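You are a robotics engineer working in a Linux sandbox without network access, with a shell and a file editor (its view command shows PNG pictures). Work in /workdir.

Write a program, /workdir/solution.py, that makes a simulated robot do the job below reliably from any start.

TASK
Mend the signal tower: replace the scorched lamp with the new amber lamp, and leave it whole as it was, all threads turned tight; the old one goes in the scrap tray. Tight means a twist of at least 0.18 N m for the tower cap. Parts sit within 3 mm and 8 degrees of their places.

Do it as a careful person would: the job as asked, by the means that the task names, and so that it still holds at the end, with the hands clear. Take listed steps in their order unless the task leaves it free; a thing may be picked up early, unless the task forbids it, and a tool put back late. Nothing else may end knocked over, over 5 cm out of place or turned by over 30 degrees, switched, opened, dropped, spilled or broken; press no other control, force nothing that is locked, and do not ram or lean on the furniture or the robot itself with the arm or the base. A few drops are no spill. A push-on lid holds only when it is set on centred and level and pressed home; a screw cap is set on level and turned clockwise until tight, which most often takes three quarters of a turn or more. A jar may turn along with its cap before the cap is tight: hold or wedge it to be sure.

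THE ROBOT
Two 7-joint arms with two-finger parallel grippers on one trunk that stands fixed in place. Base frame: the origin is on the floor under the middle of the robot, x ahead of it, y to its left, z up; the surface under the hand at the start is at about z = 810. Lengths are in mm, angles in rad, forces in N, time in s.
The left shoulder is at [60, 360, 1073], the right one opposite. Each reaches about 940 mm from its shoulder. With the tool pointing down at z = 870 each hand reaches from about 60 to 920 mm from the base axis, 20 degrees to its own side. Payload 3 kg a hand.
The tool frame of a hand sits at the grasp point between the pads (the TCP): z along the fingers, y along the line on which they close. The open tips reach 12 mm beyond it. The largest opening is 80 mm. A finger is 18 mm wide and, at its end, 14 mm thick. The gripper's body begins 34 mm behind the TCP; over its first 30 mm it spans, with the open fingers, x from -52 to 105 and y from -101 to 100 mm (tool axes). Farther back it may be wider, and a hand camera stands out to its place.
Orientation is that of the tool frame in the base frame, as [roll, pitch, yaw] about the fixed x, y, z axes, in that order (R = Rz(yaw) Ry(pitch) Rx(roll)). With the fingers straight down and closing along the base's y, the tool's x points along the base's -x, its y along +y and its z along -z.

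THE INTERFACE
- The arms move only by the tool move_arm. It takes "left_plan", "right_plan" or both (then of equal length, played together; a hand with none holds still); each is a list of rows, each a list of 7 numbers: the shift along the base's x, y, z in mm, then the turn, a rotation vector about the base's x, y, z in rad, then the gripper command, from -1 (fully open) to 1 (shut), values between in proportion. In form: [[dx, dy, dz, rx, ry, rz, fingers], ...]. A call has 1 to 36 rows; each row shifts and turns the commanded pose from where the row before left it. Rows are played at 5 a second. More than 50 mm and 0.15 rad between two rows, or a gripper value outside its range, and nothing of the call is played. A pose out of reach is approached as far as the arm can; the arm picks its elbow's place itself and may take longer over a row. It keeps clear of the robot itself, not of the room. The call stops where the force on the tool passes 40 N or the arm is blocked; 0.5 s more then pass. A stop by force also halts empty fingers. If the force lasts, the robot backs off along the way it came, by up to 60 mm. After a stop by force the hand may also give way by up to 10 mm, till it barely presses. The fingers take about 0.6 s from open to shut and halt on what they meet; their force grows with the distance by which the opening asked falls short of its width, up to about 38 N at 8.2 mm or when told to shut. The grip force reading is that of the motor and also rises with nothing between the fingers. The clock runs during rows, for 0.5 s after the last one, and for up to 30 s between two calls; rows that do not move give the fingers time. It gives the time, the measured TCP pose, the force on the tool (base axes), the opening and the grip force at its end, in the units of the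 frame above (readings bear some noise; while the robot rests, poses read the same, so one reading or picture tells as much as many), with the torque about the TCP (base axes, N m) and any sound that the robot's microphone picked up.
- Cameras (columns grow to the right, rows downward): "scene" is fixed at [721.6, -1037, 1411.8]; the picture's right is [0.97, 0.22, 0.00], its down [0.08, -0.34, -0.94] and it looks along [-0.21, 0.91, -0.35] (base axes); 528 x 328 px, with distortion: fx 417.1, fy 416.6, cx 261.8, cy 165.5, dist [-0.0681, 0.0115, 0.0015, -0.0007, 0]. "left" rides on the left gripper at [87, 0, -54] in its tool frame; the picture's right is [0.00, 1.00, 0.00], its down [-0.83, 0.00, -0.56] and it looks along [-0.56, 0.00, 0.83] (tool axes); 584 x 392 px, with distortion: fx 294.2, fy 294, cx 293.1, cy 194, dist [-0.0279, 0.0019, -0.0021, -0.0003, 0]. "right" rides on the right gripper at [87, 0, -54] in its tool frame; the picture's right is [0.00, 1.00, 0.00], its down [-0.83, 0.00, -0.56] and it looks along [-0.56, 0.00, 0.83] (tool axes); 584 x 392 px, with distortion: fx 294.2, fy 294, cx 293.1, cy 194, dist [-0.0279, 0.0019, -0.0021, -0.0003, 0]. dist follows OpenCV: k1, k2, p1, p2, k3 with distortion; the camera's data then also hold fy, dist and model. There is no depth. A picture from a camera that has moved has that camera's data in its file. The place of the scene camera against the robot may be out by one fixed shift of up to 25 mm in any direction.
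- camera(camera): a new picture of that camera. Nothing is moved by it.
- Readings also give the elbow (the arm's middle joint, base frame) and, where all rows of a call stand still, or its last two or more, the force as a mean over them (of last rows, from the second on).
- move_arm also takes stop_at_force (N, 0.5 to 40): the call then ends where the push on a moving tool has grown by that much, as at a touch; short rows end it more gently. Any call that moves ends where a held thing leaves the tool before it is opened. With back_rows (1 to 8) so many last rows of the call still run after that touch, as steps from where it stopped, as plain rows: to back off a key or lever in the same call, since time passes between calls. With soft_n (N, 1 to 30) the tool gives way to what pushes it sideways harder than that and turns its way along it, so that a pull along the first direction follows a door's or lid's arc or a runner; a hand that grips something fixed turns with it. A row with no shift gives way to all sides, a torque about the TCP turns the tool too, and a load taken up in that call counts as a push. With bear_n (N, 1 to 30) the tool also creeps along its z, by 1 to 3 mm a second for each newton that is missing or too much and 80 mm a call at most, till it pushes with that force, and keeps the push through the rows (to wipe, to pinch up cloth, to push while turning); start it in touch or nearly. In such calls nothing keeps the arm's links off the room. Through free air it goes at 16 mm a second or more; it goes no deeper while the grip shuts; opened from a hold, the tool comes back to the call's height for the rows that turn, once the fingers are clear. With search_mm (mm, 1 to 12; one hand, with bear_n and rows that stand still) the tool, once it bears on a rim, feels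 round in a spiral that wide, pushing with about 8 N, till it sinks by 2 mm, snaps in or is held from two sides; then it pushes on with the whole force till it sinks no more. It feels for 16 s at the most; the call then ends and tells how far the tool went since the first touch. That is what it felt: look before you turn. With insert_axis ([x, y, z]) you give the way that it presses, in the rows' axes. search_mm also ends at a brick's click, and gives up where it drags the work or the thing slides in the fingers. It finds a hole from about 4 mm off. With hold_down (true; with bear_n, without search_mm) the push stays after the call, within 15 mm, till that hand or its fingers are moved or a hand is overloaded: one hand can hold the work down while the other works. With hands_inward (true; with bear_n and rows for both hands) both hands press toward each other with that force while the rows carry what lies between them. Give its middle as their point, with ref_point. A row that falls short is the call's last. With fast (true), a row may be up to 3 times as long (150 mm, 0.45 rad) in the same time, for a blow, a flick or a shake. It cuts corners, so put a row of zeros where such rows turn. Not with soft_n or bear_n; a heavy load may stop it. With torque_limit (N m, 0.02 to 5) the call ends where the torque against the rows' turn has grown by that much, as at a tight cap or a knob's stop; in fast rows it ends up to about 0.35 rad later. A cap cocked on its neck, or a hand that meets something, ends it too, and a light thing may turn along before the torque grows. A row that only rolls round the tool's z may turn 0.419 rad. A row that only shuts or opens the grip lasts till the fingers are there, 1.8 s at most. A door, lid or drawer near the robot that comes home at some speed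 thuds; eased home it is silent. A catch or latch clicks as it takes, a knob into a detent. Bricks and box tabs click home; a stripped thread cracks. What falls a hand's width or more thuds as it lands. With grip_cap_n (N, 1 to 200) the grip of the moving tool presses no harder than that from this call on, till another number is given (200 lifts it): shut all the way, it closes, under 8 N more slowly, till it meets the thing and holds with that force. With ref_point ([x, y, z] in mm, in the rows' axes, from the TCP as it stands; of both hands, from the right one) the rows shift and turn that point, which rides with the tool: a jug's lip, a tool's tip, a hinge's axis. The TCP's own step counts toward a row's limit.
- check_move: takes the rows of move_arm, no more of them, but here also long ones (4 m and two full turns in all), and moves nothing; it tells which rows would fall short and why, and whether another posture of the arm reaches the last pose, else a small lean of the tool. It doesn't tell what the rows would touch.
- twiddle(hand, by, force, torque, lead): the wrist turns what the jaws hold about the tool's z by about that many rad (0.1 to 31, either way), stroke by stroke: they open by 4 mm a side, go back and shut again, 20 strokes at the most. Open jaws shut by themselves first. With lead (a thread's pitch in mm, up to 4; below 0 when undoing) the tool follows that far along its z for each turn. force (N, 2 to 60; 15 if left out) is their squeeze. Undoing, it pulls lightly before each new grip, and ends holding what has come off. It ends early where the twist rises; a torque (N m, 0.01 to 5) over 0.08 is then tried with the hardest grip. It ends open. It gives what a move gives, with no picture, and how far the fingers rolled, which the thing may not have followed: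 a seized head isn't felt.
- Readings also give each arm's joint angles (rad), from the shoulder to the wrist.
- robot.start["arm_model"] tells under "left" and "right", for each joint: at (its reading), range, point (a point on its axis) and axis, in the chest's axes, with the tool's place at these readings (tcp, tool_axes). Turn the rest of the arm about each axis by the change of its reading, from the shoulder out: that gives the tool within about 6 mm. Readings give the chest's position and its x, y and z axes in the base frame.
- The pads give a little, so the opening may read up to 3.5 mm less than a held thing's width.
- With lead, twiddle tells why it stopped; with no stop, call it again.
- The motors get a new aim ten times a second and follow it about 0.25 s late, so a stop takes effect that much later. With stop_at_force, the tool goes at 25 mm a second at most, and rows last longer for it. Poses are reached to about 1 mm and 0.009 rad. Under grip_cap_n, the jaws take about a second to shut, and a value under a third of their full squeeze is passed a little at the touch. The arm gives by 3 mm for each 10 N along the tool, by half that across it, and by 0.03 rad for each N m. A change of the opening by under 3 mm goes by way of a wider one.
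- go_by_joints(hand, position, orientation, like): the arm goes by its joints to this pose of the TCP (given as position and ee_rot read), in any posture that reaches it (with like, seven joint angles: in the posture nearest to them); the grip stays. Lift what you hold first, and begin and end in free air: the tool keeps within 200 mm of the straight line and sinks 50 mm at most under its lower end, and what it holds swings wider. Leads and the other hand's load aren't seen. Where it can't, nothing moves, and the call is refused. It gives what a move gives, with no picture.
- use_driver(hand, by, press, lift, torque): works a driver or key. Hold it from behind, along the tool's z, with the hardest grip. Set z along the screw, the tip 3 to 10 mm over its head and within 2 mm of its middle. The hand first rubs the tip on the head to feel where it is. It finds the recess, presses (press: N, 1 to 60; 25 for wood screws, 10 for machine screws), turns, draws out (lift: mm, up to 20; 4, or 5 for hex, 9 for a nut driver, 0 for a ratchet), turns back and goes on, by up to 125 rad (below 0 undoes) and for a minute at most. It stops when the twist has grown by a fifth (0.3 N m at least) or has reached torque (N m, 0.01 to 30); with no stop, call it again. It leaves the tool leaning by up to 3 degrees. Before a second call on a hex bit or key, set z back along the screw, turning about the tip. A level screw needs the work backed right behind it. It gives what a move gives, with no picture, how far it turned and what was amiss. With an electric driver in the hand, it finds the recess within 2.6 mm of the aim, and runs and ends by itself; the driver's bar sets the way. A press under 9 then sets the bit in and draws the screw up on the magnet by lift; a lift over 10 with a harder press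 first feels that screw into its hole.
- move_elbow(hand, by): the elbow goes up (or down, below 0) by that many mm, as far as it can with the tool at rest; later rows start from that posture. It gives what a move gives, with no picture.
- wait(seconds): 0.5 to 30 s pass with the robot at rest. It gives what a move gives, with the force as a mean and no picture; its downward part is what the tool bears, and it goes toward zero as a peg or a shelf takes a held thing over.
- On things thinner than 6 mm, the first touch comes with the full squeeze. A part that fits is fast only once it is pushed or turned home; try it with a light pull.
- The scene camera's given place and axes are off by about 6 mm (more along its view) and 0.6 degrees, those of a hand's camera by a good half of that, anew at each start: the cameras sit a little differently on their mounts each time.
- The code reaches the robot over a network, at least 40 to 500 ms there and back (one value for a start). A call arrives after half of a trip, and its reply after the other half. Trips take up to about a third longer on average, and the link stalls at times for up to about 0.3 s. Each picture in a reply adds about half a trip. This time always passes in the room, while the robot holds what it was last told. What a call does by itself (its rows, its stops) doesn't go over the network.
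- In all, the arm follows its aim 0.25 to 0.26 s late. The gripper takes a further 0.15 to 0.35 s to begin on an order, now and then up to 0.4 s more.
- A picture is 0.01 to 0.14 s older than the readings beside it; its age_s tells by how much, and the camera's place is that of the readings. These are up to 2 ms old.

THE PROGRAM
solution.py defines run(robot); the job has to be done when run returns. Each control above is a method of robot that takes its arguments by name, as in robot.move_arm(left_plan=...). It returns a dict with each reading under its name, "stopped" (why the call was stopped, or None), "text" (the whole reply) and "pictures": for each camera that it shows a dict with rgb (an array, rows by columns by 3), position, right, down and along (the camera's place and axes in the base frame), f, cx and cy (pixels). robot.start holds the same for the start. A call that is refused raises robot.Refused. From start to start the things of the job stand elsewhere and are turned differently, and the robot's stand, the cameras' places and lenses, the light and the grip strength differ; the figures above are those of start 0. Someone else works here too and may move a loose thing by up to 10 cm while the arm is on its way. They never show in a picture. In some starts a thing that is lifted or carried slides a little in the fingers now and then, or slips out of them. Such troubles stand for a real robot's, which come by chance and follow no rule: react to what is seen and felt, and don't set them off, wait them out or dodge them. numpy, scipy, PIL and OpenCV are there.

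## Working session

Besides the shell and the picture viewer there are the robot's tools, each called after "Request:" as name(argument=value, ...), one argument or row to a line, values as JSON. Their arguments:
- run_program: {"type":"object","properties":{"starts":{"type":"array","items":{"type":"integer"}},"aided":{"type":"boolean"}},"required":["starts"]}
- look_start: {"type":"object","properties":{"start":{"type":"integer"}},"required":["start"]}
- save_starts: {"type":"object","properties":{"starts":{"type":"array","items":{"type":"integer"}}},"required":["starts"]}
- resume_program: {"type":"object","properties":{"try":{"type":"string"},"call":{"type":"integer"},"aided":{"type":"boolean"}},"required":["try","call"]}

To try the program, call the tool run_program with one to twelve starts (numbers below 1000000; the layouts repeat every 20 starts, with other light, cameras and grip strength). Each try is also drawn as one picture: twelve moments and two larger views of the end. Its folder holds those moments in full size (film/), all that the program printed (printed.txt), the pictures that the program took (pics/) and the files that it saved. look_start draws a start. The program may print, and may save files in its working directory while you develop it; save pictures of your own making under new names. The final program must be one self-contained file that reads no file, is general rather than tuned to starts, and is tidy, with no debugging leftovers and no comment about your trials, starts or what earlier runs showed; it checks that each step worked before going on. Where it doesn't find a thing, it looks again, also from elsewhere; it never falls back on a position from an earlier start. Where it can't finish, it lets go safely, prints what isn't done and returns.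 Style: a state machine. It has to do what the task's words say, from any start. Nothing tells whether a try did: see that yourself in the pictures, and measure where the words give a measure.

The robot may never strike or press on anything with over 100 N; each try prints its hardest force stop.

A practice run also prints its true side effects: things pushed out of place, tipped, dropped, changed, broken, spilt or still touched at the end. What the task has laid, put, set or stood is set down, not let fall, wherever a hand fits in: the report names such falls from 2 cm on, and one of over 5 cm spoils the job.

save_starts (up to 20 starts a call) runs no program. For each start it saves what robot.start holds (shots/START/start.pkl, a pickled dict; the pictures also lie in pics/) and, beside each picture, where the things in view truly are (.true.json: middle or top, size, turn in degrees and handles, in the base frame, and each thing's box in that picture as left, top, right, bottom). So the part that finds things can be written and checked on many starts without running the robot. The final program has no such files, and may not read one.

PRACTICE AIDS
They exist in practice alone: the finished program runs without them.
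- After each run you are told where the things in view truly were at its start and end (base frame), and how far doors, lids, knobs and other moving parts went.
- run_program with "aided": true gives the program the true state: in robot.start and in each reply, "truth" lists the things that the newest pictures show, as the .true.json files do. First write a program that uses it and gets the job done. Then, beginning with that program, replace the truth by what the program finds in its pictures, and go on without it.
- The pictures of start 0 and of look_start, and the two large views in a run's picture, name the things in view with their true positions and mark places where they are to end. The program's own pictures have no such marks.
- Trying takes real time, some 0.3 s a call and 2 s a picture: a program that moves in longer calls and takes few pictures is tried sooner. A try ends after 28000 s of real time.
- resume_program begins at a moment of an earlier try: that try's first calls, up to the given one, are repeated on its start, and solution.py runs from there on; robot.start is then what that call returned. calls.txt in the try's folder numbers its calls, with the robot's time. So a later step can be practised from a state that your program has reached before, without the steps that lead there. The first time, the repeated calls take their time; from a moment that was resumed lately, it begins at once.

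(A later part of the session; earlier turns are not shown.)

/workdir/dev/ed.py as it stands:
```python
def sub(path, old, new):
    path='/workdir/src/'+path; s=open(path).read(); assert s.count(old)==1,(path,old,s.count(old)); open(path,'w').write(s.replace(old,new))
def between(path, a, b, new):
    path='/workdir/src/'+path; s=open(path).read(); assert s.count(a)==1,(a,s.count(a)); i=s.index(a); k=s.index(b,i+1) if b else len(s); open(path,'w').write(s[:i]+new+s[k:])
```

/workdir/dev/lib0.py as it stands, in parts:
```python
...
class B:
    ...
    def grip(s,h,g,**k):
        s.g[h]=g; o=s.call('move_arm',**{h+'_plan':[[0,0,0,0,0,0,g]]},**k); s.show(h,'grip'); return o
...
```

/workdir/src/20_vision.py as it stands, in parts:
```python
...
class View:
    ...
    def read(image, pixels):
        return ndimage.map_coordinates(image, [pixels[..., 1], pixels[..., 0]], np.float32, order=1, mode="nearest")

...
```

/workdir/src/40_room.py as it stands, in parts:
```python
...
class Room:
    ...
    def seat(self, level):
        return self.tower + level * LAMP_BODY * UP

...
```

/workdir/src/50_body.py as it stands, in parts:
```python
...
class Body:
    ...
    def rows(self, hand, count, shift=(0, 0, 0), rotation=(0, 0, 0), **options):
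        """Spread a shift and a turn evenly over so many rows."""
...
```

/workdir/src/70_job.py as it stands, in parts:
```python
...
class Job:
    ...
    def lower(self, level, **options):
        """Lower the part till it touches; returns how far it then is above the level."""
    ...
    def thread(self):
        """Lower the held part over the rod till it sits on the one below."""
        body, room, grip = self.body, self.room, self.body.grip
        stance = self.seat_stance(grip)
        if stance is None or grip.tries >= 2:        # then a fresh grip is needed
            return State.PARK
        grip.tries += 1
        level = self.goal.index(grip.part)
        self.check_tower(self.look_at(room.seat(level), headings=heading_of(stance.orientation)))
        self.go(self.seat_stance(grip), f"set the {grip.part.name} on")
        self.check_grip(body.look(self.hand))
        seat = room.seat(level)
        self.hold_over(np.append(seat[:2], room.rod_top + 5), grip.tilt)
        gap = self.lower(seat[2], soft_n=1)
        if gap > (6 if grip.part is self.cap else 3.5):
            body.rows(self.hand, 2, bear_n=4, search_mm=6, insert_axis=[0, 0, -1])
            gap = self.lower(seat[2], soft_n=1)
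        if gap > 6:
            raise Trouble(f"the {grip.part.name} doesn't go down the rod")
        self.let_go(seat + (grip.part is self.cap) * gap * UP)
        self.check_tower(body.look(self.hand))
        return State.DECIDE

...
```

```bash
cd /workdir; python3 - <<'E'
exec(open('/workdir/dev/ed.py').read())
sub('70_job.py', '''        gap = self.lower(seat[2], soft_n=1)
        if gap > (6 if grip.part is self.cap else 3.5):
            body.rows(self.hand, 2, bear_n=4, search_mm=6, insert_axis=[0, 0, -1])
            gap = self.lower(seat[2], soft_n=1)
''', '''        gap, before = self.lower(seat[2], soft_n=1), np.inf
        while (6 if grip.part is self.cap else 3.5) < gap < before - 2:      # feel for the way on while that helps
            body.rows(self.hand, 2, bear_n=4, search_mm=6, insert_axis=[0, 0, -1])
            gap, before = self.lower(seat[2], soft_n=1), gap
''')
E
dev/build.sh; cat src/10_geom.py src/60_plan.py
```

```text
# ---------------------------------------------------------------- geometry

UP = np.array([0.0, 0.0, 1.0])


def unit(v):
    v = np.asarray(v, float)
    return v / np.maximum(np.linalg.norm(v, axis=-1, keepdims=True), 1e-9)


def turn(rotvec):
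    return Rotation.from_rotvec(rotvec).as_matrix()


def turn_between(a, b):
    """Rotation vector that takes orientation a to orientation b."""
    return Rotation.from_matrix(b @ np.swapaxes(a, -1, -2)).as_rotvec()


def circles(axis, radii, count=24):
    """Points on circles round the axis, one row for each radius."""
    across = unit(np.cross(axis, [0.0, 1.0, 0.0] if abs(axis[1]) < 0.9 else [1.0, 0.0, 0.0]))
    angle = np.linspace(0, 2 * np.pi, count, endpoint=False)[:, None]
    return np.multiply.outer(radii, np.cos(angle) * across + np.sin(angle) * np.cross(axis, across))


def tool_frame(heading, tilt):
    """Tool with its jaws level and its camera toward `heading`, leaning away from it by `tilt` (degrees)."""
    h, t = np.broadcast_arrays(np.radians(heading), np.radians(tilt))
    x = np.stack([np.cos(t) * np.cos(h), np.cos(t) * np.sin(h), np.sin(t)], -1)
    z = np.stack([np.sin(t) * np.cos(h), np.sin(t) * np.sin(h), -np.cos(t)], -1)
    return np.stack([x, np.cross(z, x), z], -1)


def bar(a, b, radius):
    """A row of balls (x, y, z, radius) from a to b."""
    a, b = np.asarray(a, float), np.asarray(b, float)
    n = int(np.ceil(np.linalg.norm(b - a) / max(0.7 * radius, 7.0))) + 1
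    return np.column_stack([np.linspace(a, b, n), np.full(n, float(radius))])


def hand_balls(opening):
    """The gripper with its camera, as balls in the tool frame."""
    bars = [bar((0, -84, z), (0, 84, z), 21) for z in (-58, -86)]
    bars += [bar((x, -94, -44), (x, 94, -44), 8) for x in (-12, 12)]
    bars += [bar((-43, -6, z), (-43, 6, z), 11) for z in (-55, -67, -78)]
    bars += [bar((28, 0, -98), (80, 0, -74), 7), bar((89, -4, -68), (89, 4, -68), 19)]
    bars += [bar((0, -100, -112), (0, 100, -112), 12)]
    for side in (-1, 1):
        y = side * opening / 2
        bars += [bar((x, y + side * 7, 4), (x, y + side * 7, -4), 7) for x in (-3.5, 3.5)]
        bars += [bar((0, y + side * 11, -13), (0, y + side * 16, -30), 10)]
    return np.vstack(bars)


ROUGH_HAND = np.vstack([bar((0, -75, -75), (0, 75, -75), 48), bar((0, -35, 0), (0, 35, 0), 38), (85, 0, -70, 35)])


class Arm:
    """Kinematics of one arm for many postures at once, and the balls that cover its links."""

    def __init__(self, model, chest, chest_axes):
        axes = np.array(chest_axes, float)
        self.rest = np.array(model["at"])
        self.low, self.high = np.array(model["range"]).T
        self.points = np.array(model["point"]) @ axes + chest
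        self.axes = unit(np.array(model["axis"]) @ axes)
        self.tcp = np.array(model["tcp"]) @ axes + chest
        self.tool = Rotation.from_matrix((np.array(model["tool_axes"]) @ axes).T).as_matrix()
        self.shoulder = self.points[0]
        self.cross = np.array([np.cross(np.eye(3), a) for a in self.axes])
        outward = np.sign(self.shoulder[1])
        elbow, wrist, side = self.points[3], self.points[5], -outward * self.axes[5]
        fore = self.axes[4] * np.sign(self.axes[4] @ (wrist - elbow))
        y, z = outward * self.tool[:, 1], self.tool[:, 2]
        self.link_balls = {
            2: bar(self.shoulder, self.points[2], 62),
            3: np.vstack([bar(elbow - 55 * self.axes[3], elbow + 55 * self.axes[3], 60),
                          bar(elbow, wrist - 290 * fore, 60)]),
            4: np.vstack([bar(wrist - 290 * fore, wrist - 215 * fore + 10 * side, 58),
                          bar(wrist - 190 * fore + 40 * side, wrist - 130 * fore + 75 * side, 38),
                          bar(wrist - 130 * fore + 80 * side, wrist - 40 * fore + 88 * side, 36),
                          bar(wrist + 40 * side, wrist + 78 * side, 53)]),
            5: np.vstack([bar(wrist - 5 * side, wrist + 10 * side, 51),
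                          bar(self.tcp - 250 * z, self.tcp - 190 * z, 47),
                          bar(wrist, self.tcp - 215 * z, 46)]),
            6: np.vstack([bar(self.tcp - 170 * z, self.tcp - 135 * z, 46),
                          bar(self.tcp - 135 * z + 35 * y, self.tcp - 133 * z + 66 * y, 25)]),
        }

    def links(self, q):
        """Rotation and shift of each link from where it stands at the rest readings."""
        angle = np.atleast_2d(q) - self.rest
        rot, shift, out = np.eye(3), np.zeros(3), []
        for j, k in enumerate(self.cross):
            a = angle[:, j, None, None]
            step = np.eye(3) + np.sin(a) * k + (1 - np.cos(a)) * (k @ k)
            shift = shift + (rot @ (self.points[j] - step @ self.points[j])[..., None])[..., 0]
            rot = rot @ step
            out.append((rot, shift))
        return out

    def pose(self, q):
        rot, shift = self.links(q)[6]
        return rot @ self.tcp + shift, rot @ self.tool

    def solve(self, position, orientation, seed, rounds=40):
        """Postures near the seeds that reach the poses, and which of them do."""
        q = np.array(np.atleast_2d(seed), float)
        for i in range(rounds + 1):
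            links = self.links(q)
            tcp = links[6][0] @ self.tcp + links[6][1]
            miss = np.hstack([(position - tcp) / 300, turn_between(links[6][0] @ self.tool, orientation)])
            size = np.linalg.norm(miss, axis=1)
            if i == rounds or size.max() < 5e-4:
                return q, size < 3e-3
            axes = np.stack([r @ a for (r, _), a in zip(links, self.axes)], 1)
            points = np.stack([r @ p + s for (r, s), p in zip(links, self.points)], 1)
            jac = np.concatenate([np.cross(axes, tcp[:, None] - points) / 300, axes], 2)
            miss *= np.minimum(1, 0.5 / np.maximum(size, 1e-9))[:, None]
            normal = np.swapaxes(jac, 1, 2) @ jac + 2e-3 * np.eye(6)
            step = (jac @ np.linalg.solve(normal, miss[..., None]))[..., 0]
            q = np.clip(q + step, self.low + JOINT_MARGIN, self.high - JOINT_MARGIN)

    def balls(self, q, in_tool):
        """Centres and radii of the arm's balls and of those in `in_tool`."""
        links = self.links(q)
        groups = list(self.link_balls.items())
        groups.append((6, np.column_stack([in_tool[:, :3] @ self.tool.T + self.tcp, in_tool[:, 3]])))
        centres = [b[:, :3] @ np.swapaxes(links[j][0], 1, 2) + links[j][1][:, None] for j, b in groups]
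        return np.concatenate(centres, 1), np.concatenate([b[:, 3] for _, b in groups])


# ---------------------------------------------------------------- planning

HEADINGS = np.arange(-180, 180, 10.0)
SWIVELS = np.array([-0.9, -0.45, 0.0, 0.45, 0.9])
LEAST_GAP, ROUTE_GAP, ARM_MARGIN = 2.0, 20.0, 20.0
ROLL_MARGIN, LONGEST_SWING = 0.5, 1.3        # rad


class NoWay(Trouble):
    """No clear route was found."""


@dataclass
class Stance:
    """A pose of the tool at its work, the arm's posture there, and the one from which it goes straight to it."""

    hand: str
    position: np.ndarray
    orientation: np.ndarray
    posture: np.ndarray
    hover: np.ndarray
    cost: float


def cheapest(stances):
    return min(filter(None, stances), key=lambda stance: stance.cost, default=None)


def other(hand):
    return HANDS[1 - HANDS.index(hand)]


class Planner:
    """Chooses postures and routes that keep the arm clear. One arm moves at a time, while the other is parked."""

    def __init__(self, body, room):
        self.body, self.room = body, room
        self.rest, self.chance = {}, np.random.default_rng(0)
        self.refused = {hand: [] for hand in HANDS}      # postures to which the robot would not go
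        for hand, arm in body.arms.items():
            place = arm.shoulder * [1, 1.15, 1] + [300, 0, 200]
            self.rest[hand] = arm.solve(place, tool_frame(180, 0), [0, -0.6, 0, 2.2, 0, 1.5, 0])[0][0]

    def parked(self, hand):
        """Where an arm stays while the other one works: at rest, unless it steadies the tower."""
        return self.body.joints(hand) if hand == self.body.steadying else self.rest[hand]

    def gaps(self, hand, q, in_tool, leave_out=None, other_at=None):
        """For each posture, the distance to each thing in the room, to the other arm and to refused postures."""
        arm, other_arm = self.body.arms[hand], self.body.arms[other(hand)]
        (others,), sizes = other_arm.balls(self.parked(other(hand)) if other_at is None else other_at, ROUGH_HAND)
        centres, radii = arm.balls(q, ROUGH_HAND)
        apart = (cdist(centres.reshape(-1, 3), others) - sizes).min(1).reshape(-1, len(radii)) - radii
        return np.column_stack([self.room.gaps(*arm.balls(q, in_tool), leave_out), apart.min(1) - ARM_MARGIN,
                                *(200 * (np.abs(q - posture).max(1) - 0.15) for posture in self.refused[hand])])

    def postures(self, hand, positions, orientations):
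        """Postures with the elbow in several places for each pose: the index of the pose, and the joints."""
        arm = self.body.arms[hand]
        index, swivel = (a.ravel() for a in np.meshgrid(np.arange(len(positions)), SWIVELS))
        side = np.sign(arm.shoulder[1])
        wrist = positions[index] - 200 * orientations[index, :, 2] - arm.shoulder
        bearing = np.arctan2(wrist[:, 1], wrist[:, 0])
        heading = np.arctan2(orientations[index, 0, 1], -orientations[index, 1, 1])
        middle = (arm.low[6] + arm.high[6]) / 2
        seed = np.tile([0.0, 0.3, 0.0, 1.9, 0.0, 1.0, 0.0], (len(index), 1))
        seed[:, 0], seed[:, 2] = -side * bearing - swivel, 1.3 * swivel
        seed[:, 6] = (side * (heading - bearing - np.pi) - middle + np.pi) % (2 * np.pi) - np.pi + middle
        q, reached = arm.solve(positions[index], orientations[index], seed, 30)
        return index[reached], q[reached]

    def strain(self, hand, q):
        """Cost of postures near the joints' limits, nearly stretched, or with the elbow far over."""
        arm = self.body.arms[hand]
        spare = np.minimum(q - arm.low, arm.high - q)
        return (np.exp(-(spare - JOINT_MARGIN) / 0.12).sum(1) + np.exp((0.7 - q[:, 3]) / 0.15)
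                + 0.15 * q[:, 2] ** 2 + 0.05 * q[:, 4] ** 2)

    def stance(self, hand, positions, orientations, run_in, in_tool, extra=0.0, roll_end=None, **scene):
        """The best of these poses to go straight to from the offset `run_in`, or None if none is clear.

        `extra` is a cost for each pose; `roll_end` asks for the last joint near that reading; `scene` is for `gaps`.
        """
        arm = self.body.arms[hand]
        index, postures = self.postures(hand, positions, orientations)
        q, cost = postures, np.broadcast_to(extra, len(positions))[index].astype(float)
        shares = np.linspace(0, 1, int(np.ceil(np.linalg.norm(run_in, axis=-1).max() / 30)) + 1)
        for share in shares:
            if not len(q):
                return None
            q, reached = arm.solve((positions + share * run_in)[index], orientations[index], q, 10)
            gaps = self.gaps(hand, q, in_tool, **scene)
            risk = np.exp(-np.maximum(gaps, 0) / 9).sum(1) + self.strain(hand, q)
            cost += risk if share == 0 else risk / len(shares)
            keep = np.flatnonzero(reached & (gaps.min(1) > LEAST_GAP))
            index, postures, q, cost = index[keep], postures[keep], q[keep], cost[keep]
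        if not len(q):
            return None
        cost += 0.02 * np.abs(q - self.body.joints(hand)).sum(1)
        if roll_end is not None:
            cost += np.abs(q[:, 6] - roll_end)
        best = cost.argmin()
        return Stance(hand, positions[index[best]], orientations[index[best]], postures[best], q[best], cost[best])

    def roll_limit(self, hand, sense):
        """Reading of the last joint at which a stroke in this sense (above zero: anticlockwise) ends."""
        arm = self.body.arms[hand]
        return arm.high[6] - ROLL_MARGIN if sense * arm.shoulder[1] > 0 else arm.low[6] + ROLL_MARGIN

    def viewpoint(self, hand, target, distances, tilts, best_headings):
        """A stance from which the hand's camera looks at the target, past the tower if that isn't the target."""
        distance, heading, tilt = (a.ravel() for a in np.meshgrid(distances, HEADINGS[::2], tilts))
        orientations = tool_frame(heading, tilt)
        eyes = target - distance[:, None] * (orientations @ self.body.sight_in_tool)
        extra = distance / 300 + np.abs(tilt - tilts[0]) / 100
        extra = extra + 3 * (1 - np.cos(np.radians(heading[:, None] - best_headings)).max(1))
        if self.room.tower is not None and np.linalg.norm((target - self.room.tower)[:2]) > FOOT_RADIUS:
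            rays = np.linspace(eyes, target + 0 * eyes, 20)
            gap = from_cylinder(rays, self.room.tower - STACK_FOOT * UP, UP, RADIUS, ROD_TOP).min(0)
            extra = extra + 2 * np.exp(-gap / 15)
        return self.stance(hand, eyes - orientations @ self.body.eye_in_tool, orientations, 0 * UP,
                           self.body.in_tool(hand) + [0, 0, 0, 10], extra=extra)

    def waypoints(self, hand, start, goal):
        """Postures above, behind and beside both ends of a way, and the one of rest with the hand turned likewise."""
        arm, found = self.body.arms[hand], []
        for end in (start, goal):
            (position,), (orientation,) = arm.pose(end)
            q = np.tile(end, (6, 1))
            for distance in np.arange(50, 401, 70):
                aside = 1.5 * np.sign(arm.shoulder[1]) * max(distance - 120, 0)
                shifts = [distance * UP, distance * unit(UP - orientation[:, 2]), distance * unit([-1, 0, 1]),
                          (-min(distance, 120), aside, 30), (-0.6 * distance, aside, 0.2 * distance),
                          (-0.6 * distance, aside, 0.6 * abs(aside))]
                q, reached = arm.solve(position + np.array(shifts), orientation, q, 15)
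                found += list(q[reached])
            found.append(np.append(self.rest[hand][:6], end[6]))
        return found

    def shortest(self, hand, nodes):
        """The shortest clear way by the joints from the first posture to the second through any others, or None."""
        in_tool, other_at = self.body.in_tool(hand), self.body.joints(other(hand))
        gaps = self.gaps(hand, nodes, in_tool, other_at=other_at)
        least = np.minimum(gaps[:2].min(0) - 1, LEAST_GAP)
        usable = (gaps >= least).all(1)
        nodes, gaps = nodes[usable], gaps[usable]
        wanted = np.maximum(np.minimum(gaps - 3, ROUTE_GAP), least)
        lengths = np.linalg.norm((nodes[:, None] - nodes) * [1, 1, 1, 1, 0.5, 0.5, 0.3], axis=-1) + 0.3
        lengths += np.add.outer(*[np.maximum(ROUTE_GAP - gaps.min(1), 0) / 40] * 2)
        cleared = set()
        for _ in range(400):
            distances, before = dijkstra(lengths, indices=1, return_predecessors=True)
            if np.isinf(distances[0]):
                break
            path = [0]
            while path[-1] != 1:
                path.append(before[path[-1]])
            for a, b in set(pairwise(path)) - cleared:
                steps = np.linspace(nodes[a], nodes[b], int(np.abs(nodes[a] - nodes[b]).max() / 0.03) + 3)
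                if any((self.gaps(hand, some, in_tool, other_at=other_at) < np.minimum(wanted[a], wanted[b])).any()
                       for some in (steps[1::8], steps)):
                    lengths[a, b] = lengths[b, a] = np.inf
                    break
                cleared.add((a, b))
            else:
                return nodes[path]
        return None

    def route(self, hand, goal):
        """Postures that lead the arm to the goal; more waypoints are drawn at random if the plain ones don't do."""
        arm, start = self.body.arms[hand], self.body.joints(hand)
        nodes = np.array([start, goal, *self.waypoints(hand, start, goal)])
        for _ in range(4):
            path = self.shortest(hand, nodes)
            if path is not None:
                return path
            drawn = nodes[self.chance.integers(len(nodes), size=(30, 2))].mean(1) + self.chance.normal(0, 0.2, (30, 7))
            nodes = np.vstack([nodes, np.clip(drawn, arm.low + 0.2, arm.high - 0.2)])
        raise NoWay(f"no clear way for the {hand} arm")

    def swing(self, hand, start, goal, halvings=2):
        """Go from one posture to the next; a step that the robot refuses is halved."""
        try:
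            self.body.swing(hand, goal)
        except Refusal:
            if not halvings:
                self.refused[hand].append(goal)
                raise
            for a, b in pairwise(np.linspace(start, goal, 3)):
                self.swing(hand, a, b, halvings - 1)

    def bring(self, hand, goal, slack):
        if np.abs(self.body.joints(hand) - goal).max() > slack:
            for a, b in pairwise(self.route(hand, goal)):
                for step in pairwise(np.linspace(a, b, int(np.abs(b - a).max() / LONGEST_SWING) + 2)):
                    self.swing(hand, *step)

    def travel(self, hand, goal):
        """Park the other arm, making way for it if need be, and bring this one to a posture."""
        try:
            self.bring(other(hand), self.parked(other(hand)), 0.15)
        except NoWay:
            self.bring(hand, self.rest[hand], 0.15)
            self.bring(other(hand), self.parked(other(hand)), 0.15)
        self.bring(hand, goal, 0.005)
```

```bash
cd /workdir; cat src/20_vision.py
```

```text
# ---------------------------------------------------------------- pictures

HUES = {"red": (0, 14), "amber": (33, 17), "green": (135, 35), "blue": (222, 22)}
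SATURATED = 0.42


class View:
    """A picture and its camera; `mount` corrects the given place (3 shifts, 3 turns, in camera axes)."""

    def __init__(self, picture, mount):
        self.rgb = np.asarray(picture["rgb"], np.uint8)
        self.given = np.array(picture["position"], float)
        axes = np.column_stack([picture["right"], picture["down"], picture["along"]])
        self.given_axes = Rotation.from_matrix(axes).as_matrix()
        self.focal = np.array([picture["f"], picture.get("fy", picture["f"])])
        self.centre = np.array([picture["cx"], picture["cy"]])
        self.dist = np.array(picture.get("dist", np.zeros(5)), float)
        self.mount = mount
        soft = cv2.GaussianBlur(self.rgb.astype(np.float32), (0, 0), 0.7)
        self.grey = soft.mean(2)
        self.vivid = 2 * soft.max(2) - soft.min(2)
        self.hsv = cv2.cvtColor(soft, cv2.COLOR_RGB2HSV)
        self.glare = (self.hsv[..., 2] > 190) & (self.hsv[..., 1] <= SATURATED)
        tint = cv2.GaussianBlur((soft[..., 2] - soft[..., 0]) / (self.grey + 10), (0, 0), 1.0)
        self.bluish = np.clip(60 + 600 * (tint - np.median(tint)), 0, 160)      # the same in light and in shade
        self.nearness = np.zeros(self.grey.shape, np.float32)                   # 1 / distance of what blocks the view

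    @property
    def eye(self):
        return self.given + self.given_axes @ self.mount[:3]

    @property
    def axes(self):
        return self.given_axes @ turn(self.mount[3:])

    def project(self, points):
        """Pixels of points; those far outside the field of view land far outside the picture."""
        local = (points - self.eye) @ self.axes
        depth = np.maximum(local[..., 2], 1e-3)
        x, y = np.clip(local[..., 0] / depth, -1.8, 1.8), np.clip(local[..., 1] / depth, -1.3, 1.3)
        k1, k2, p1, p2, k3 = self.dist
        r = x * x + y * y
        gain = 1 + r * (k1 + r * (k2 + r * k3))
        bent = np.stack([x * gain + 2 * p1 * x * y + p2 * (r + 2 * x * x),
                         y * gain + 2 * p2 * x * y + p1 * (r + 2 * y * y)], -1)
        return bent * self.focal + self.centre

    @staticmethod
    def read(image, pixels):
        return ndimage.map_coordinates(image, [pixels[..., 1], pixels[..., 0]], np.float32, order=1, mode="nearest")

    def see(self, points):
        """Pixels of points, and which of them show: inside the picture, with nothing before them."""
        pixels, (rows, columns) = self.project(points), self.grey.shape
        inside = (pixels > 2).all(-1) & (pixels[..., 0] < columns - 3) & (pixels[..., 1] < rows - 3)
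        return pixels, inside & (self.read(self.nearness, pixels) * np.linalg.norm(points - self.eye, axis=-1) < 1)

    def shows_whole(self, shape, foot, axis):
        """Whether a thing in this pose would be near, and nearly all in sight."""
        points, _, _, facing = shape.edges(foot[None], axis[None], self.eye)
        return np.linalg.norm(foot - self.eye) < 520 and self.see(points[facing])[1].mean() > 0.8

    def behind(self, balls):
        """The same view, with what the balls cover left out."""
        nearness, view = np.zeros_like(self.nearness), copy.copy(self)
        for *centre, radius in sorted(balls, key=lambda ball: ball[3] - np.linalg.norm(ball[:3] - self.eye)):
            sight = centre - self.eye
            reach = np.linalg.norm(sight)
            if reach > 1.3 * radius and sight @ self.axes[:, 2] > 0.35 * reach:
                rim = centre + circles(sight / reach, 1.06 * radius / np.sqrt(1 - (radius / reach) ** 2), 12)
                cv2.fillConvexPoly(nearness, np.round(self.project(rim)).astype(np.int32), 1 / (reach - radius))
        view.nearness = np.maximum(self.nearness, nearness)
        return view

    def coloured(self, colour=None):
        """Mask of the pixels with a lamp's colour (any strong colour if none is named)."""
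        hue, saturation, value = np.moveaxis(self.hsv, 2, 0)
        mask = (saturation > SATURATED) & (saturation * value > 28)
        if colour:
            middle, spread = HUES[colour]
            mask &= np.abs((hue - middle + 180) % 360 - 180) < spread
        return mask.astype(np.uint8)


# A ring edge: radius, height, the end that it belongs to (1: top, -1: bottom), the part of it that shows, and where
# its brighter side lies (outward, upward). "wall" shows where the wall faces the camera, and "crest" too while that
# end is turned away. While the end is in sight "face" shows all round, "near" where the wall does, "far" elsewhere.
LAMP_WALL = [(RADIUS, 5.2, -1, "wall", (0, 1))]
LAMP_JOINT = [(RADIUS, LAMP_BODY - 0.4, 1, "wall", (0, -1))]
LAMP_TOP = [(RADIUS, LAMP_BODY, 1, "far", (-1, 0)),
            (RADIUS, LAMP_BODY, 1, "crest", (0, -1)),
            (SPIGOT_RADIUS, LAMP_BODY, 1, "near", (1, 0)),
            (SPIGOT_RADIUS, LAMP_BODY + SPIGOT_HEIGHT, 1, "far", (1, 0)),
            (11.1, LAMP_BODY + SPIGOT_HEIGHT, 1, "face", (-1, 0)),
            (7.9, LAMP_BODY + SPIGOT_HEIGHT, 1, "face", (1, 0))]
SOCKET = [(SOCKET_RADIUS, 0.0, -1, "near", (-1, 0)), (SOCKET_RADIUS, SPIGOT_HEIGHT, -1, "far", (-1, 0))]
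CAP_TOP = [(RADIUS, CAP_RIM, 1, "face", (-1, 0)), (RADIUS, CAP_RIM, 1, "crest", (0, -1))]
CAP_FOOT = [(RADIUS, 0.0, -1, "face", (-1, 0)), (RADIUS, 0.0, -1, "crest", (0, 1))]


class Round:
    """The edges of a round thing: its rings, and the outline of its walls between pairs of heights.

    They are sought in the named image of a view. A grey thing may be the lighter or the darker side of any edge.
    """

    def __init__(self, rings, walls, image="vivid", grey=False):
        self.rings, self.walls, self.image, self.grey = rings, walls, image, grey

    def edges(self, foot, axis, eye):
        """Points, tangents, directions to the brighter side and visibility, for a batch of poses."""
        sight = eye - foot
        height = (sight * axis).sum(-1, keepdims=True)
        across = sight - height * axis
        reach = np.linalg.norm(across, axis=-1, keepdims=True)
        toward, axis, foot = unit(across)[:, None], axis[:, None], foot[:, None]
        side = np.cross(axis, toward)
        found = []
        for radius, z, end, part, (outward, upward) in self.rings:
            angle = np.linspace(0, 2 * np.pi, 40 if radius > SPIGOT_RADIUS else 20, endpoint=False)[:, None]
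            radial = np.cos(angle) * toward + np.sin(angle) * side
            facing = reach * np.cos(angle.T) > radius
            beyond = end * (height - z) > 0.3 * reach * (radius < RADIUS)
            shown = {"wall": facing, "crest": facing & ~beyond, "face": beyond & (facing | True),
                     "near": beyond & facing, "far": beyond & ~facing}[part]
            found.append((foot + z * axis + radius * radial, np.cross(axis, radial),
                          outward * radial + upward * axis, shown))
        cos = np.minimum(RADIUS / np.maximum(reach, 1e-6), 1)[:, None]
        for low, high in self.walls:
            z = np.arange(low, high, 4.0)[:, None]
            for sign in (-1, 1):
                radial = cos * toward + sign * np.sqrt(1 - cos * cos) * side
                points = foot + z * axis + RADIUS * radial
                found.append((points, axis + 0 * points, -radial + 0 * points, (reach > 1.6 * RADIUS) & (z.T > 0)))
        return [np.concatenate(column, 1) for column in zip(*found)]


def stack_shape(lamps, capped, with_top=True):
    """The edges of a stack of lamps, with heights counted from the lowest lamp's foot."""
    def raised(rings, level):
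        return [(radius, z + level * LAMP_BODY, *rest) for radius, z, *rest in rings]

    rings = [ring for level in range(lamps) for ring in raised(LAMP_WALL, level)]
    rings += [ring for level in range(lamps - (not capped)) for ring in raised(LAMP_JOINT, level)]
    if with_top:
        rings += raised(CAP_TOP, lamps) if capped else raised(LAMP_TOP, lamps - 1)
    return Round(rings, [(level * LAMP_BODY + 8, (level + 1) * LAMP_BODY - 2) for level in range(lamps)])


LAMP = Round(LAMP_WALL + LAMP_TOP + SOCKET, [(8, LAMP_BODY - 2)])
CAP = Round(CAP_FOOT + CAP_TOP, [(2, CAP_RIM)], grey=True)
CAP_OUTLINE = Round([(*ring, part.replace("face", "far"), side) for *ring, part, side in CAP.rings],
                    CAP.walls, "bluish")


class Tray:
    """The outline of the tray; its axis is the direction of the long sides."""

    image, grey = "vivid", False

    @staticmethod
    def edges(foot, axis, eye):
        across = np.cross(UP, axis)[:, None]
        foot, axis, found = foot[:, None], axis[:, None], []
        for out, along, (depth, length) in ((axis, across, TRAY_HALF), (across, axis, TRAY_HALF[::-1])):
            for outward in (-out, out):
                facing = ((eye - foot) * outward).sum(-1, keepdims=True) > depth
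                points = foot + depth * outward + np.linspace(10 - length, length - 10, 20)[:, None] * along
                found.append((points + ~facing * TRAY_HEIGHT * UP, along + 0 * points, 0 * points - outward,
                              np.ones(points.shape[:2], bool)))
        return [np.concatenate(column, 1) for column in zip(*found)]


def edge_pixels(view, shape, foot, axis):
    """Pixels of a shape's edges, their normals toward the brighter side, and which of them show."""
    points, along, bright, shown = shape.edges(np.atleast_2d(foot), np.atleast_2d(axis), view.eye)
    pixels, in_sight = view.see(points)
    normal = unit(view.project(points + 0.2 * along) - pixels)[..., ::-1] * [1, -1]
    normal *= np.sign(((view.project(points + 0.2 * bright) - pixels) * normal).sum(-1, keepdims=True))
    return pixels, normal, shown & in_sight


def edge_support(view, shape, foot, axis, step=2.0):
    """For a batch of poses: the share of the edges that the picture bears out, and how many show."""
    pixels, normal, shown = edge_pixels(view, shape, foot, axis)
    dark, bright = (view.read(getattr(view, shape.image), pixels + side * step * normal) for side in (-1, 1))
    contrast = (bright - dark) / (bright + dark + 30)
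    contrast = np.clip(np.abs(contrast) / 0.06 if shape.grey else contrast / 0.15, -0.5, 1)
    return (contrast * shown).sum(1) / np.maximum(shown.sum(1), 12), shown.sum(1)


def trace_edges(view, shape, foot, axis, reach):
    """Seek each edge along its normal: pixels found, normals, which were found, and how many were sought."""
    pixels, normal, shown = (a[0] for a in edge_pixels(view, shape, foot, axis))
    offsets = np.arange(-reach - 1, reach + 1.01, 0.5)
    profile = view.read(getattr(view, shape.image), pixels[:, None] + offsets[:, None] * normal[:, None])
    rise = profile[:, 2:] - profile[:, :-2]
    rise = np.abs(rise) if shape.grey else rise
    offsets = offsets[1:-1]
    peak = (rise[:, 1:-1] >= rise[:, :-2]) & (rise[:, 1:-1] > rise[:, 2:])
    worth = np.where(peak, rise[:, 1:-1], 0) * np.exp(-0.5 * (offsets[1:-1] / (0.8 * reach)) ** 2)
    best, rows = worth.argmax(1) + 1, np.arange(len(pixels))
    before, top, after = rise[rows, best - 1], rise[rows, best], rise[rows, best + 1]
    shift = offsets[best] + 0.25 * (before - after) / np.minimum(before - 2 * top + after, -1e-6)
    found = shown & (worth.max(1) > 0) & (top > 2.5 + 0.02 * profile.mean(1))
    return pixels + shift[:, None] * normal, normal, found, shown.sum()


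def fit_edges(view, shape, place, spread, reaches=(6, 4, 2.5, 2)):
    """Fit the numbers that `place` turns into (foot, axis); `spread` is how far each may stray from zero.

    Returns them with the share of the visible edges that are then found where they should be.
    """
    def misses(scaled):
        foot, axis = place(scaled * spread)
        points = shape.edges(foot[None], axis[None], view.eye)[0][0]
        return ((view.project(points) - pixels) * normal).sum(1)[found]

    scaled = np.zeros(len(spread))
    for reach in reaches:
        pixels, normal, found, sought = trace_edges(view, shape, *place(scaled * spread), reach)
        scaled = least_squares(lambda v: np.concatenate([misses(v), 0.3 * v]), scaled,
                               loss="cauchy", f_scale=0.25 * reach, max_nfev=15).x
    return scaled * spread, (np.abs(misses(scaled)) < 1.3).sum() / max(sought, 36)
```

```bash
cd /workdir; cat src/30_find.py
```

```text
# ---------------------------------------------------------------- finding things

MOUNT_ERROR = np.array([3.0, 3.0, 4.0, 0.005, 0.005, 0.005])
CELL = 4.0
GRID = np.stack(np.meshgrid(np.arange(100, 1100, CELL), np.arange(-800, 800, CELL), indexing="ij"), -1)
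LEVEL_AXES = turn(np.radians(np.arange(0, 360, 7.5))[:, None] * UP)[:, :, 0]


def overhead(view, image, z):
    """An image redrawn on the grid at the level z, and the cells that it shows."""
    pixels, shown = view.see(np.dstack([GRID, np.full(GRID.shape[:2], z)]))
    return view.read(image, pixels), shown


def from_place(place):
    """Distance of each cell from a place."""
    return np.linalg.norm(GRID - place[:2], axis=-1)


def at_cells(values, xy):
    """Values of the grid at these places."""
    cells = np.moveaxis((xy - GRID[0, 0]) / CELL, -1, 0)
    return ndimage.map_coordinates(values, cells, order=1, mode="nearest")


def peaks(score, least, count, apart=30):
    """Cells of the highest local maxima."""
    score, found = score.copy(), []
    while len(found) < count and score.max() > least:
        cell = np.unravel_index(score.argmax(), score.shape)
        found.append(cell)
        score[from_place(GRID[cell]) < apart] = least
    return found


def best_nearby(view, shape, feet, axes, reach, step):
    """Of the poses on level grids round the given ones, the one that the picture bears out best."""
    offsets = np.arange(-reach, reach + step / 2, step)
    shifts = np.stack(np.meshgrid(offsets, offsets, [0.0]), -1).reshape(-1, 1, 3)
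    feet, axes = (a.reshape(-1, 3) for a in np.broadcast_arrays(feet + shifts, axes))
    best = edge_support(view, shape, feet, axes)[0].argmax()
    return feet[best], axes[best]


def fit_standing(view, shape, foot, spread):
    """Foot of an upright thing near the given one, and the share of its edges found."""
    shift, share = fit_edges(view, shape, lambda x: (foot + x, UP), spread)
    return foot + shift, share


def wall_points(foot, axis, eye):
    """Points on the side of a lamp that faces the eye."""
    toward = unit(np.cross(axis, np.cross(eye - foot, axis)))
    angle, z = (a.reshape(-1, 1) for a in np.meshgrid(np.linspace(-1, 1, 13), np.linspace(11, 32, 6)))
    return foot + z * axis + RADIUS * (np.cos(angle) * toward + np.sin(angle) * np.cross(axis, toward))


def read_lamp(views, foot):
    """Colour of the lamp that stands here (None if there is none) and the share of its side that is burnt dark."""
    shares, dark = {colour: [] for colour in HUES}, []
    for view in views:
        pixels, shown = view.see(wall_points(foot, UP, view.eye))
        pixels = pixels[shown]
        if len(pixels) > 30:
            for colour in HUES:
                shares[colour].append(view.read(view.coloured(colour), pixels).mean())
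            value = view.read(view.hsv[..., 2], pixels)
            dark.append((value < 0.5 * np.percentile(value, 80)).mean())
    if not dark:
        return None, 0.0
    colour = max(shares, key=lambda name: np.mean(shares[name]))
    return colour if np.mean(shares[colour]) > 0.3 else None, np.mean(dark)


def find_tower(views):
    """Foot of the stack of lamps: where a column of strong colours stands in all the views."""
    score = 0
    for view in views:
        mask = view.coloured()
        for z in NOMINAL_DESK + STACK_FOOT + np.linspace(12, LAMP_COUNT * LAMP_BODY - 12, 8):
            coloured, shown = overhead(view, mask, z)
            score = score + shown * (coloured - 0.4)
    for cell in peaks(ndimage.gaussian_filter(score, 2.5), 2.5, 4):
        foot, shape = np.append(GRID[cell], NOMINAL_DESK + STACK_FOOT), stack_shape(LAMP_COUNT, True)
        for view in views:
            near = fit_standing(view, shape, best_nearby(view, shape, foot, UP, 24, 3)[0], [5, 5, 1])
            colours = {read_lamp([view], near[0] + level * LAMP_BODY * UP)[0] for level in range(LAMP_COUNT)}
            if near[1] > 0.5 and len(colours - {None}) >= LAMP_COUNT - 1:
                return near[0]
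    return None


def calibrate(views, mounts, foot):
    """Foot of the whole tower, or None. The cameras' mounts are corrected (in place) so that the views agree on it."""
    shape, height, seen = stack_shape(LAMP_COUNT, True), 3 * LAMP_BODY, []
    for view in views:
        near = best_nearby(view, shape, foot, UP, 18, 2)[0]

        def place(x):
            axis = unit([x[3], x[4], 1])
            return near + x[:3] + height * (UP - axis), axis

        x, share = fit_edges(view, shape, place, [5, 5, 5, 0.01, 0.01], (9, 6, 4, 2.5, 2))
        if share > 0.65:
            seen.append((view, (near + x[:3] + height * UP - view.eye) @ view.axes, place(x)[1] @ view.axes))
    if len(seen) < len(views) - 1:
        return None

    def misses(x):
        for mount, values in zip(mounts, x[3:].reshape(-1, 6)):
            mount[:] = values
        out = [mount / MOUNT_ERROR for mount in mounts]
        for view, point, axis in seen:
            out += [(view.eye + view.axes @ point - height * UP - x[:3]) / 0.8, (view.axes @ axis - UP) / 0.004]
        return np.concatenate(out)

    x = least_squares(misses, np.concatenate([foot, *mounts]), x_scale="jac").x
    return x[:3] if np.abs(misses(x)).max() < 6 else None


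def bare_desk(views, tower, desk, least):
    """Cells that at least so many views show as the plain surface under the tower, or as its shaded fringe."""
    votes = np.zeros(GRID.shape[:2], int)
    round_tower = np.abs(from_place(tower) - FOOT_RADIUS - 45) < 35
    for view in views:
        tone, shown = overhead(view, np.log(view.grey + 10), desk)
        shown &= overhead(view, view.coloured(), desk)[0] == 0
        slope = ndimage.gaussian_gradient_magnitude(tone, 0.8)
        plain = shown & (slope < 0.05)
        if (plain & round_tower).sum() > 300:
            tone = tone - np.median(tone[plain & round_tower])
            labels, count = ndimage.label(ndimage.binary_opening(plain & (tone > -0.72) & (tone < 0.5), iterations=2))
            surface = (np.bincount(labels[plain & round_tower], minlength=count + 1) > 40)[labels] & (labels > 0)
            fringe = shown & (slope < 0.11) & (tone > -0.95) & (tone < 0.7)
            votes += ndimage.binary_dilation(surface, iterations=6, mask=fringe)
    return votes >= least


def low_clutter(views, desk):
    """Wide patches whose pattern is the same in the views from all sides when they are redrawn at a low level."""
    def local(values):
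        return ndimage.gaussian_filter(values, 3.0)

    best = np.zeros(GRID.shape[:2])
    for z in desk + np.arange(0, LOW_HEIGHT - 10, 3.0):
        patterns = []
        for view in views:
            tone, shown = overhead(view, cv2.GaussianBlur(np.log(view.grey + 10), (0, 0), 1.0), z)
            detail = (tone - ndimage.gaussian_filter(tone, 1.5)) * shown
            patterns.append((view.eye, detail / np.sqrt(local(detail ** 2) + 0.015 ** 2), shown))
        likeness, pairs = 0, 0
        for (eye_a, a, shown_a), (eye_b, b, shown_b) in combinations(patterns, 2):
            if np.linalg.norm(eye_a - eye_b) > 70:
                likeness, pairs = likeness + local(a * b), pairs + local(1.0 * (shown_a & shown_b))
        best = np.maximum(best, likeness / (pairs + 0.5))
    return ndimage.binary_opening(best > 0.45, np.ones((3, 3)), iterations=8)


def light_patches(view, z, inner, outer):
    """Places that are lighter at the inner radius than at the outer, nearly all round."""
    tone, shown = overhead(view, np.log(view.vivid + 15), z)
    steps = []
    for angle in np.radians(np.arange(0, 360, 22.5)):
        near, far = (np.round(r / CELL * np.array([np.cos(angle), np.sin(angle)])).astype(int) for r in (inner, outer))
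        steps.append((np.roll(tone, near, (0, 1)) - np.roll(tone, far, (0, 1))) * np.roll(shown, far, (0, 1)))
    score = np.sort(np.minimum(steps, 0.4), 0)[:8].mean(0)
    return [GRID[cell] for cell in peaks(score * shown, 0.03, 4)]


def fit_tray(view, foot, axis):
    """Foot and long axis of the tray near the given ones, or None if it isn't there."""
    def place(x):
        return foot + [x[0], x[1], 0], turn(x[2] * UP) @ axis

    found = place(fit_edges(view, Tray, place, [10, 10, 0.2])[0])
    support, shown = edge_support(view, Tray, *found)
    return found if support[0] > 0.85 and shown[0] > 55 else None


def find_tray(view, desk):
    """Foot and long axis of the tray, or None."""
    for xy in light_patches(view, desk + TRAY_HEIGHT / 2, 36, 100):
        found = fit_tray(view, *best_nearby(view, Tray, np.append(xy, desk), LEVEL_AXES[:24], 16, 4))
        if found:
            return found
    return None


@dataclass(eq=False)
class Part:
    """A lamp or the cap (which has no colour). Its foot is None while its place is unknown or a hand holds it."""

    name: str
    colour: str = None
    foot: np.ndarray = None
    axis: np.ndarray = None

    @property
    def height(self):
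        return LAMP_BODY + SPIGOT_HEIGHT if self.colour else CAP_HEIGHT

    @property
    def waist(self):
        """Height at which it is gripped when it stands."""
        return 27.0 if self.colour else 16.0

    def shape(self, at_rest=True):
        return LAMP if self.colour else CAP_OUTLINE if at_rest else CAP

    @property
    def middle(self):
        return self.foot + self.height / 2 * self.axis

    @property
    def lies(self):
        return abs(self.axis[2]) < 0.5

    def rise(self, axis):
        """Height of its middle above what it rests on."""
        steep = np.minimum(np.abs(axis[..., 2:]), 1)
        return steep * self.height / 2 + np.sqrt(1 - steep * steep) * RADIUS

    def foot_over(self, place, axis):
        """Its foot when it rests on a place with its axis so."""
        return place + self.rise(axis) * UP - self.height / 2 * axis

    def balls(self, foot, axis):
        return np.append(foot + self.height / 2 * axis, np.hypot(RADIUS, self.height / 2))[None]

    def has_colour_at(self, view, foot, axis):
        """Whether the picture has this part's colour (for the cap: none) where it would be in this pose."""
        body = foot + circles(axis, [0.8 * RADIUS]) + np.array([0.3, 0.5, 0.7])[:, None, None] * self.height * axis
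        if not self.colour:
            return view.read(view.coloured(), view.project(body)).mean() < 0.1
        from_below = unit(view.eye - foot) @ axis < -0.9
        return from_below or view.read(view.coloured(self.colour) | view.glare, view.project(body)).mean() > 0.12

    def shows_other_end(self, view, foot, axis):
        """Whether the picture has the part the other way round: a lamp's top is bright, and the cap's is plain."""
        top_shows = (view.eye - foot) @ axis > self.height / 2
        centre = foot + top_shows * min(self.height, LAMP_BODY) * axis
        pixels, shown = view.see(centre + circles(axis, np.arange(20, -1, -2)))
        if abs(unit(view.eye - centre) @ axis) < 0.3 or not shown.all():
            return False
        if self.colour:
            return top_shows != (view.read(view.coloured(self.colour) | view.glare, pixels[0]).mean() > 0.35)
        tones = np.log(view.read(view.grey, pixels) + 1)
        return top_shows != (np.median(np.abs(tones[2:] - tones[:-2]).max(0)) < 0.12)


def fit_part(view, part, foot, axis):
    """Pose of a part at rest near the given one, and how well the picture bears it out."""
    def fit(foot, axis):
        def place(x):
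            swung = turn(x[2] * UP) @ axis
            return foot + [x[0], x[1], 0] + part.height / 2 * (axis - swung), swung

        pose = place(fit_edges(view, part.shape(), place, [5, 5, 0.2])[0])
        return *pose, edge_support(view, part.shape(), *pose)[0][0] * part.has_colour_at(view, *pose)

    foot, axis, support = fit(foot, axis)
    return fit(foot + part.height * axis, -axis) if part.shows_other_end(view, foot, axis) else (foot, axis, support)


def find_part(view, part, floor, where):
    """Foot and axis of a part that rests on one of the cells `where`, if any; `floor` is the level of each cell."""
    def round_about(values, reach):
        return ndimage.gaussian_filter(values * shown, reach / CELL)

    image = 1.0 * view.coloured(part.colour) if part.colour else view.bluish / 80 * (1 - view.coloured())
    tone, shown = overhead(view, image, floor + part.height / 2)
    score = round_about(tone - round_about(tone, 45) / (round_about(1.0, 45) + 1e-6), 15)
    for cell in peaks(score * where, 0.12, 3):
        place = np.append(GRID[cell], floor[cell])
        for axes, step in ((UP, 1.5), (LEVEL_AXES[::2], 3), (-UP, 1.5)):
            near = best_nearby(view, part.shape(), part.foot_over(place, axes), axes, 18, step)
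            *pose, support = fit_part(view, part, *near)
            if support > 0.75 and view.shows_whole(part.shape(), *pose):
                return pose
    return None, None


def fit_stack(view, stack, foot, reach):
    """Foot of a stack of these parts within reach of the given one, and the share of its edges found."""
    lamps = sum(bool(part.colour) for part in stack)
    shape = stack_shape(lamps, lamps < len(stack))
    foot, share = fit_standing(view, shape, best_nearby(view, shape, foot, UP, reach, 4)[0], [5, 5, 0])
    return foot, share * stack[-1].has_colour_at(view, foot + (len(stack) - 1) * LAMP_BODY * UP, UP)


def cap_gap(view, foot):
    """How far the cap stands above its seat on the stack with this foot, and the share of its rim found."""
    foot = fit_standing(view, stack_shape(LAMP_COUNT, True, False), foot, [5, 5, 0])[0]
    seat = foot + LAMP_COUNT * LAMP_BODY * UP
    found, share = fit_standing(view, Round(CAP_TOP, []), seat, [0, 0, 3])
    return found[2] - seat[2], share


def fit_held(view, part, tool, foot, axis):
    """Foot in the tool frame of a part that may have slid between the pads, and the share of its edges found."""
    position, orientation = tool

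    def place(slide):
        return position + (foot + slide) @ orientation.T, orientation @ axis + 0 * slide

    offsets = np.arange(-14, 14.1, 1.0)
    slides = np.stack(np.meshgrid(offsets, [-1, 0, 1], offsets), -1).reshape(-1, 3)
    support = edge_support(view, part.shape(False), *place(slides), 2.5)[0]
    slide = slides[(support - 0.03 * np.linalg.norm(slides, axis=1)).argmax()]
    step, share = fit_edges(view, part.shape(False), lambda step: place(slide + step), [1, 0.3, 1], (5, 3, 2))
    return (foot + slide + step) * [1, 0, 1], share
```

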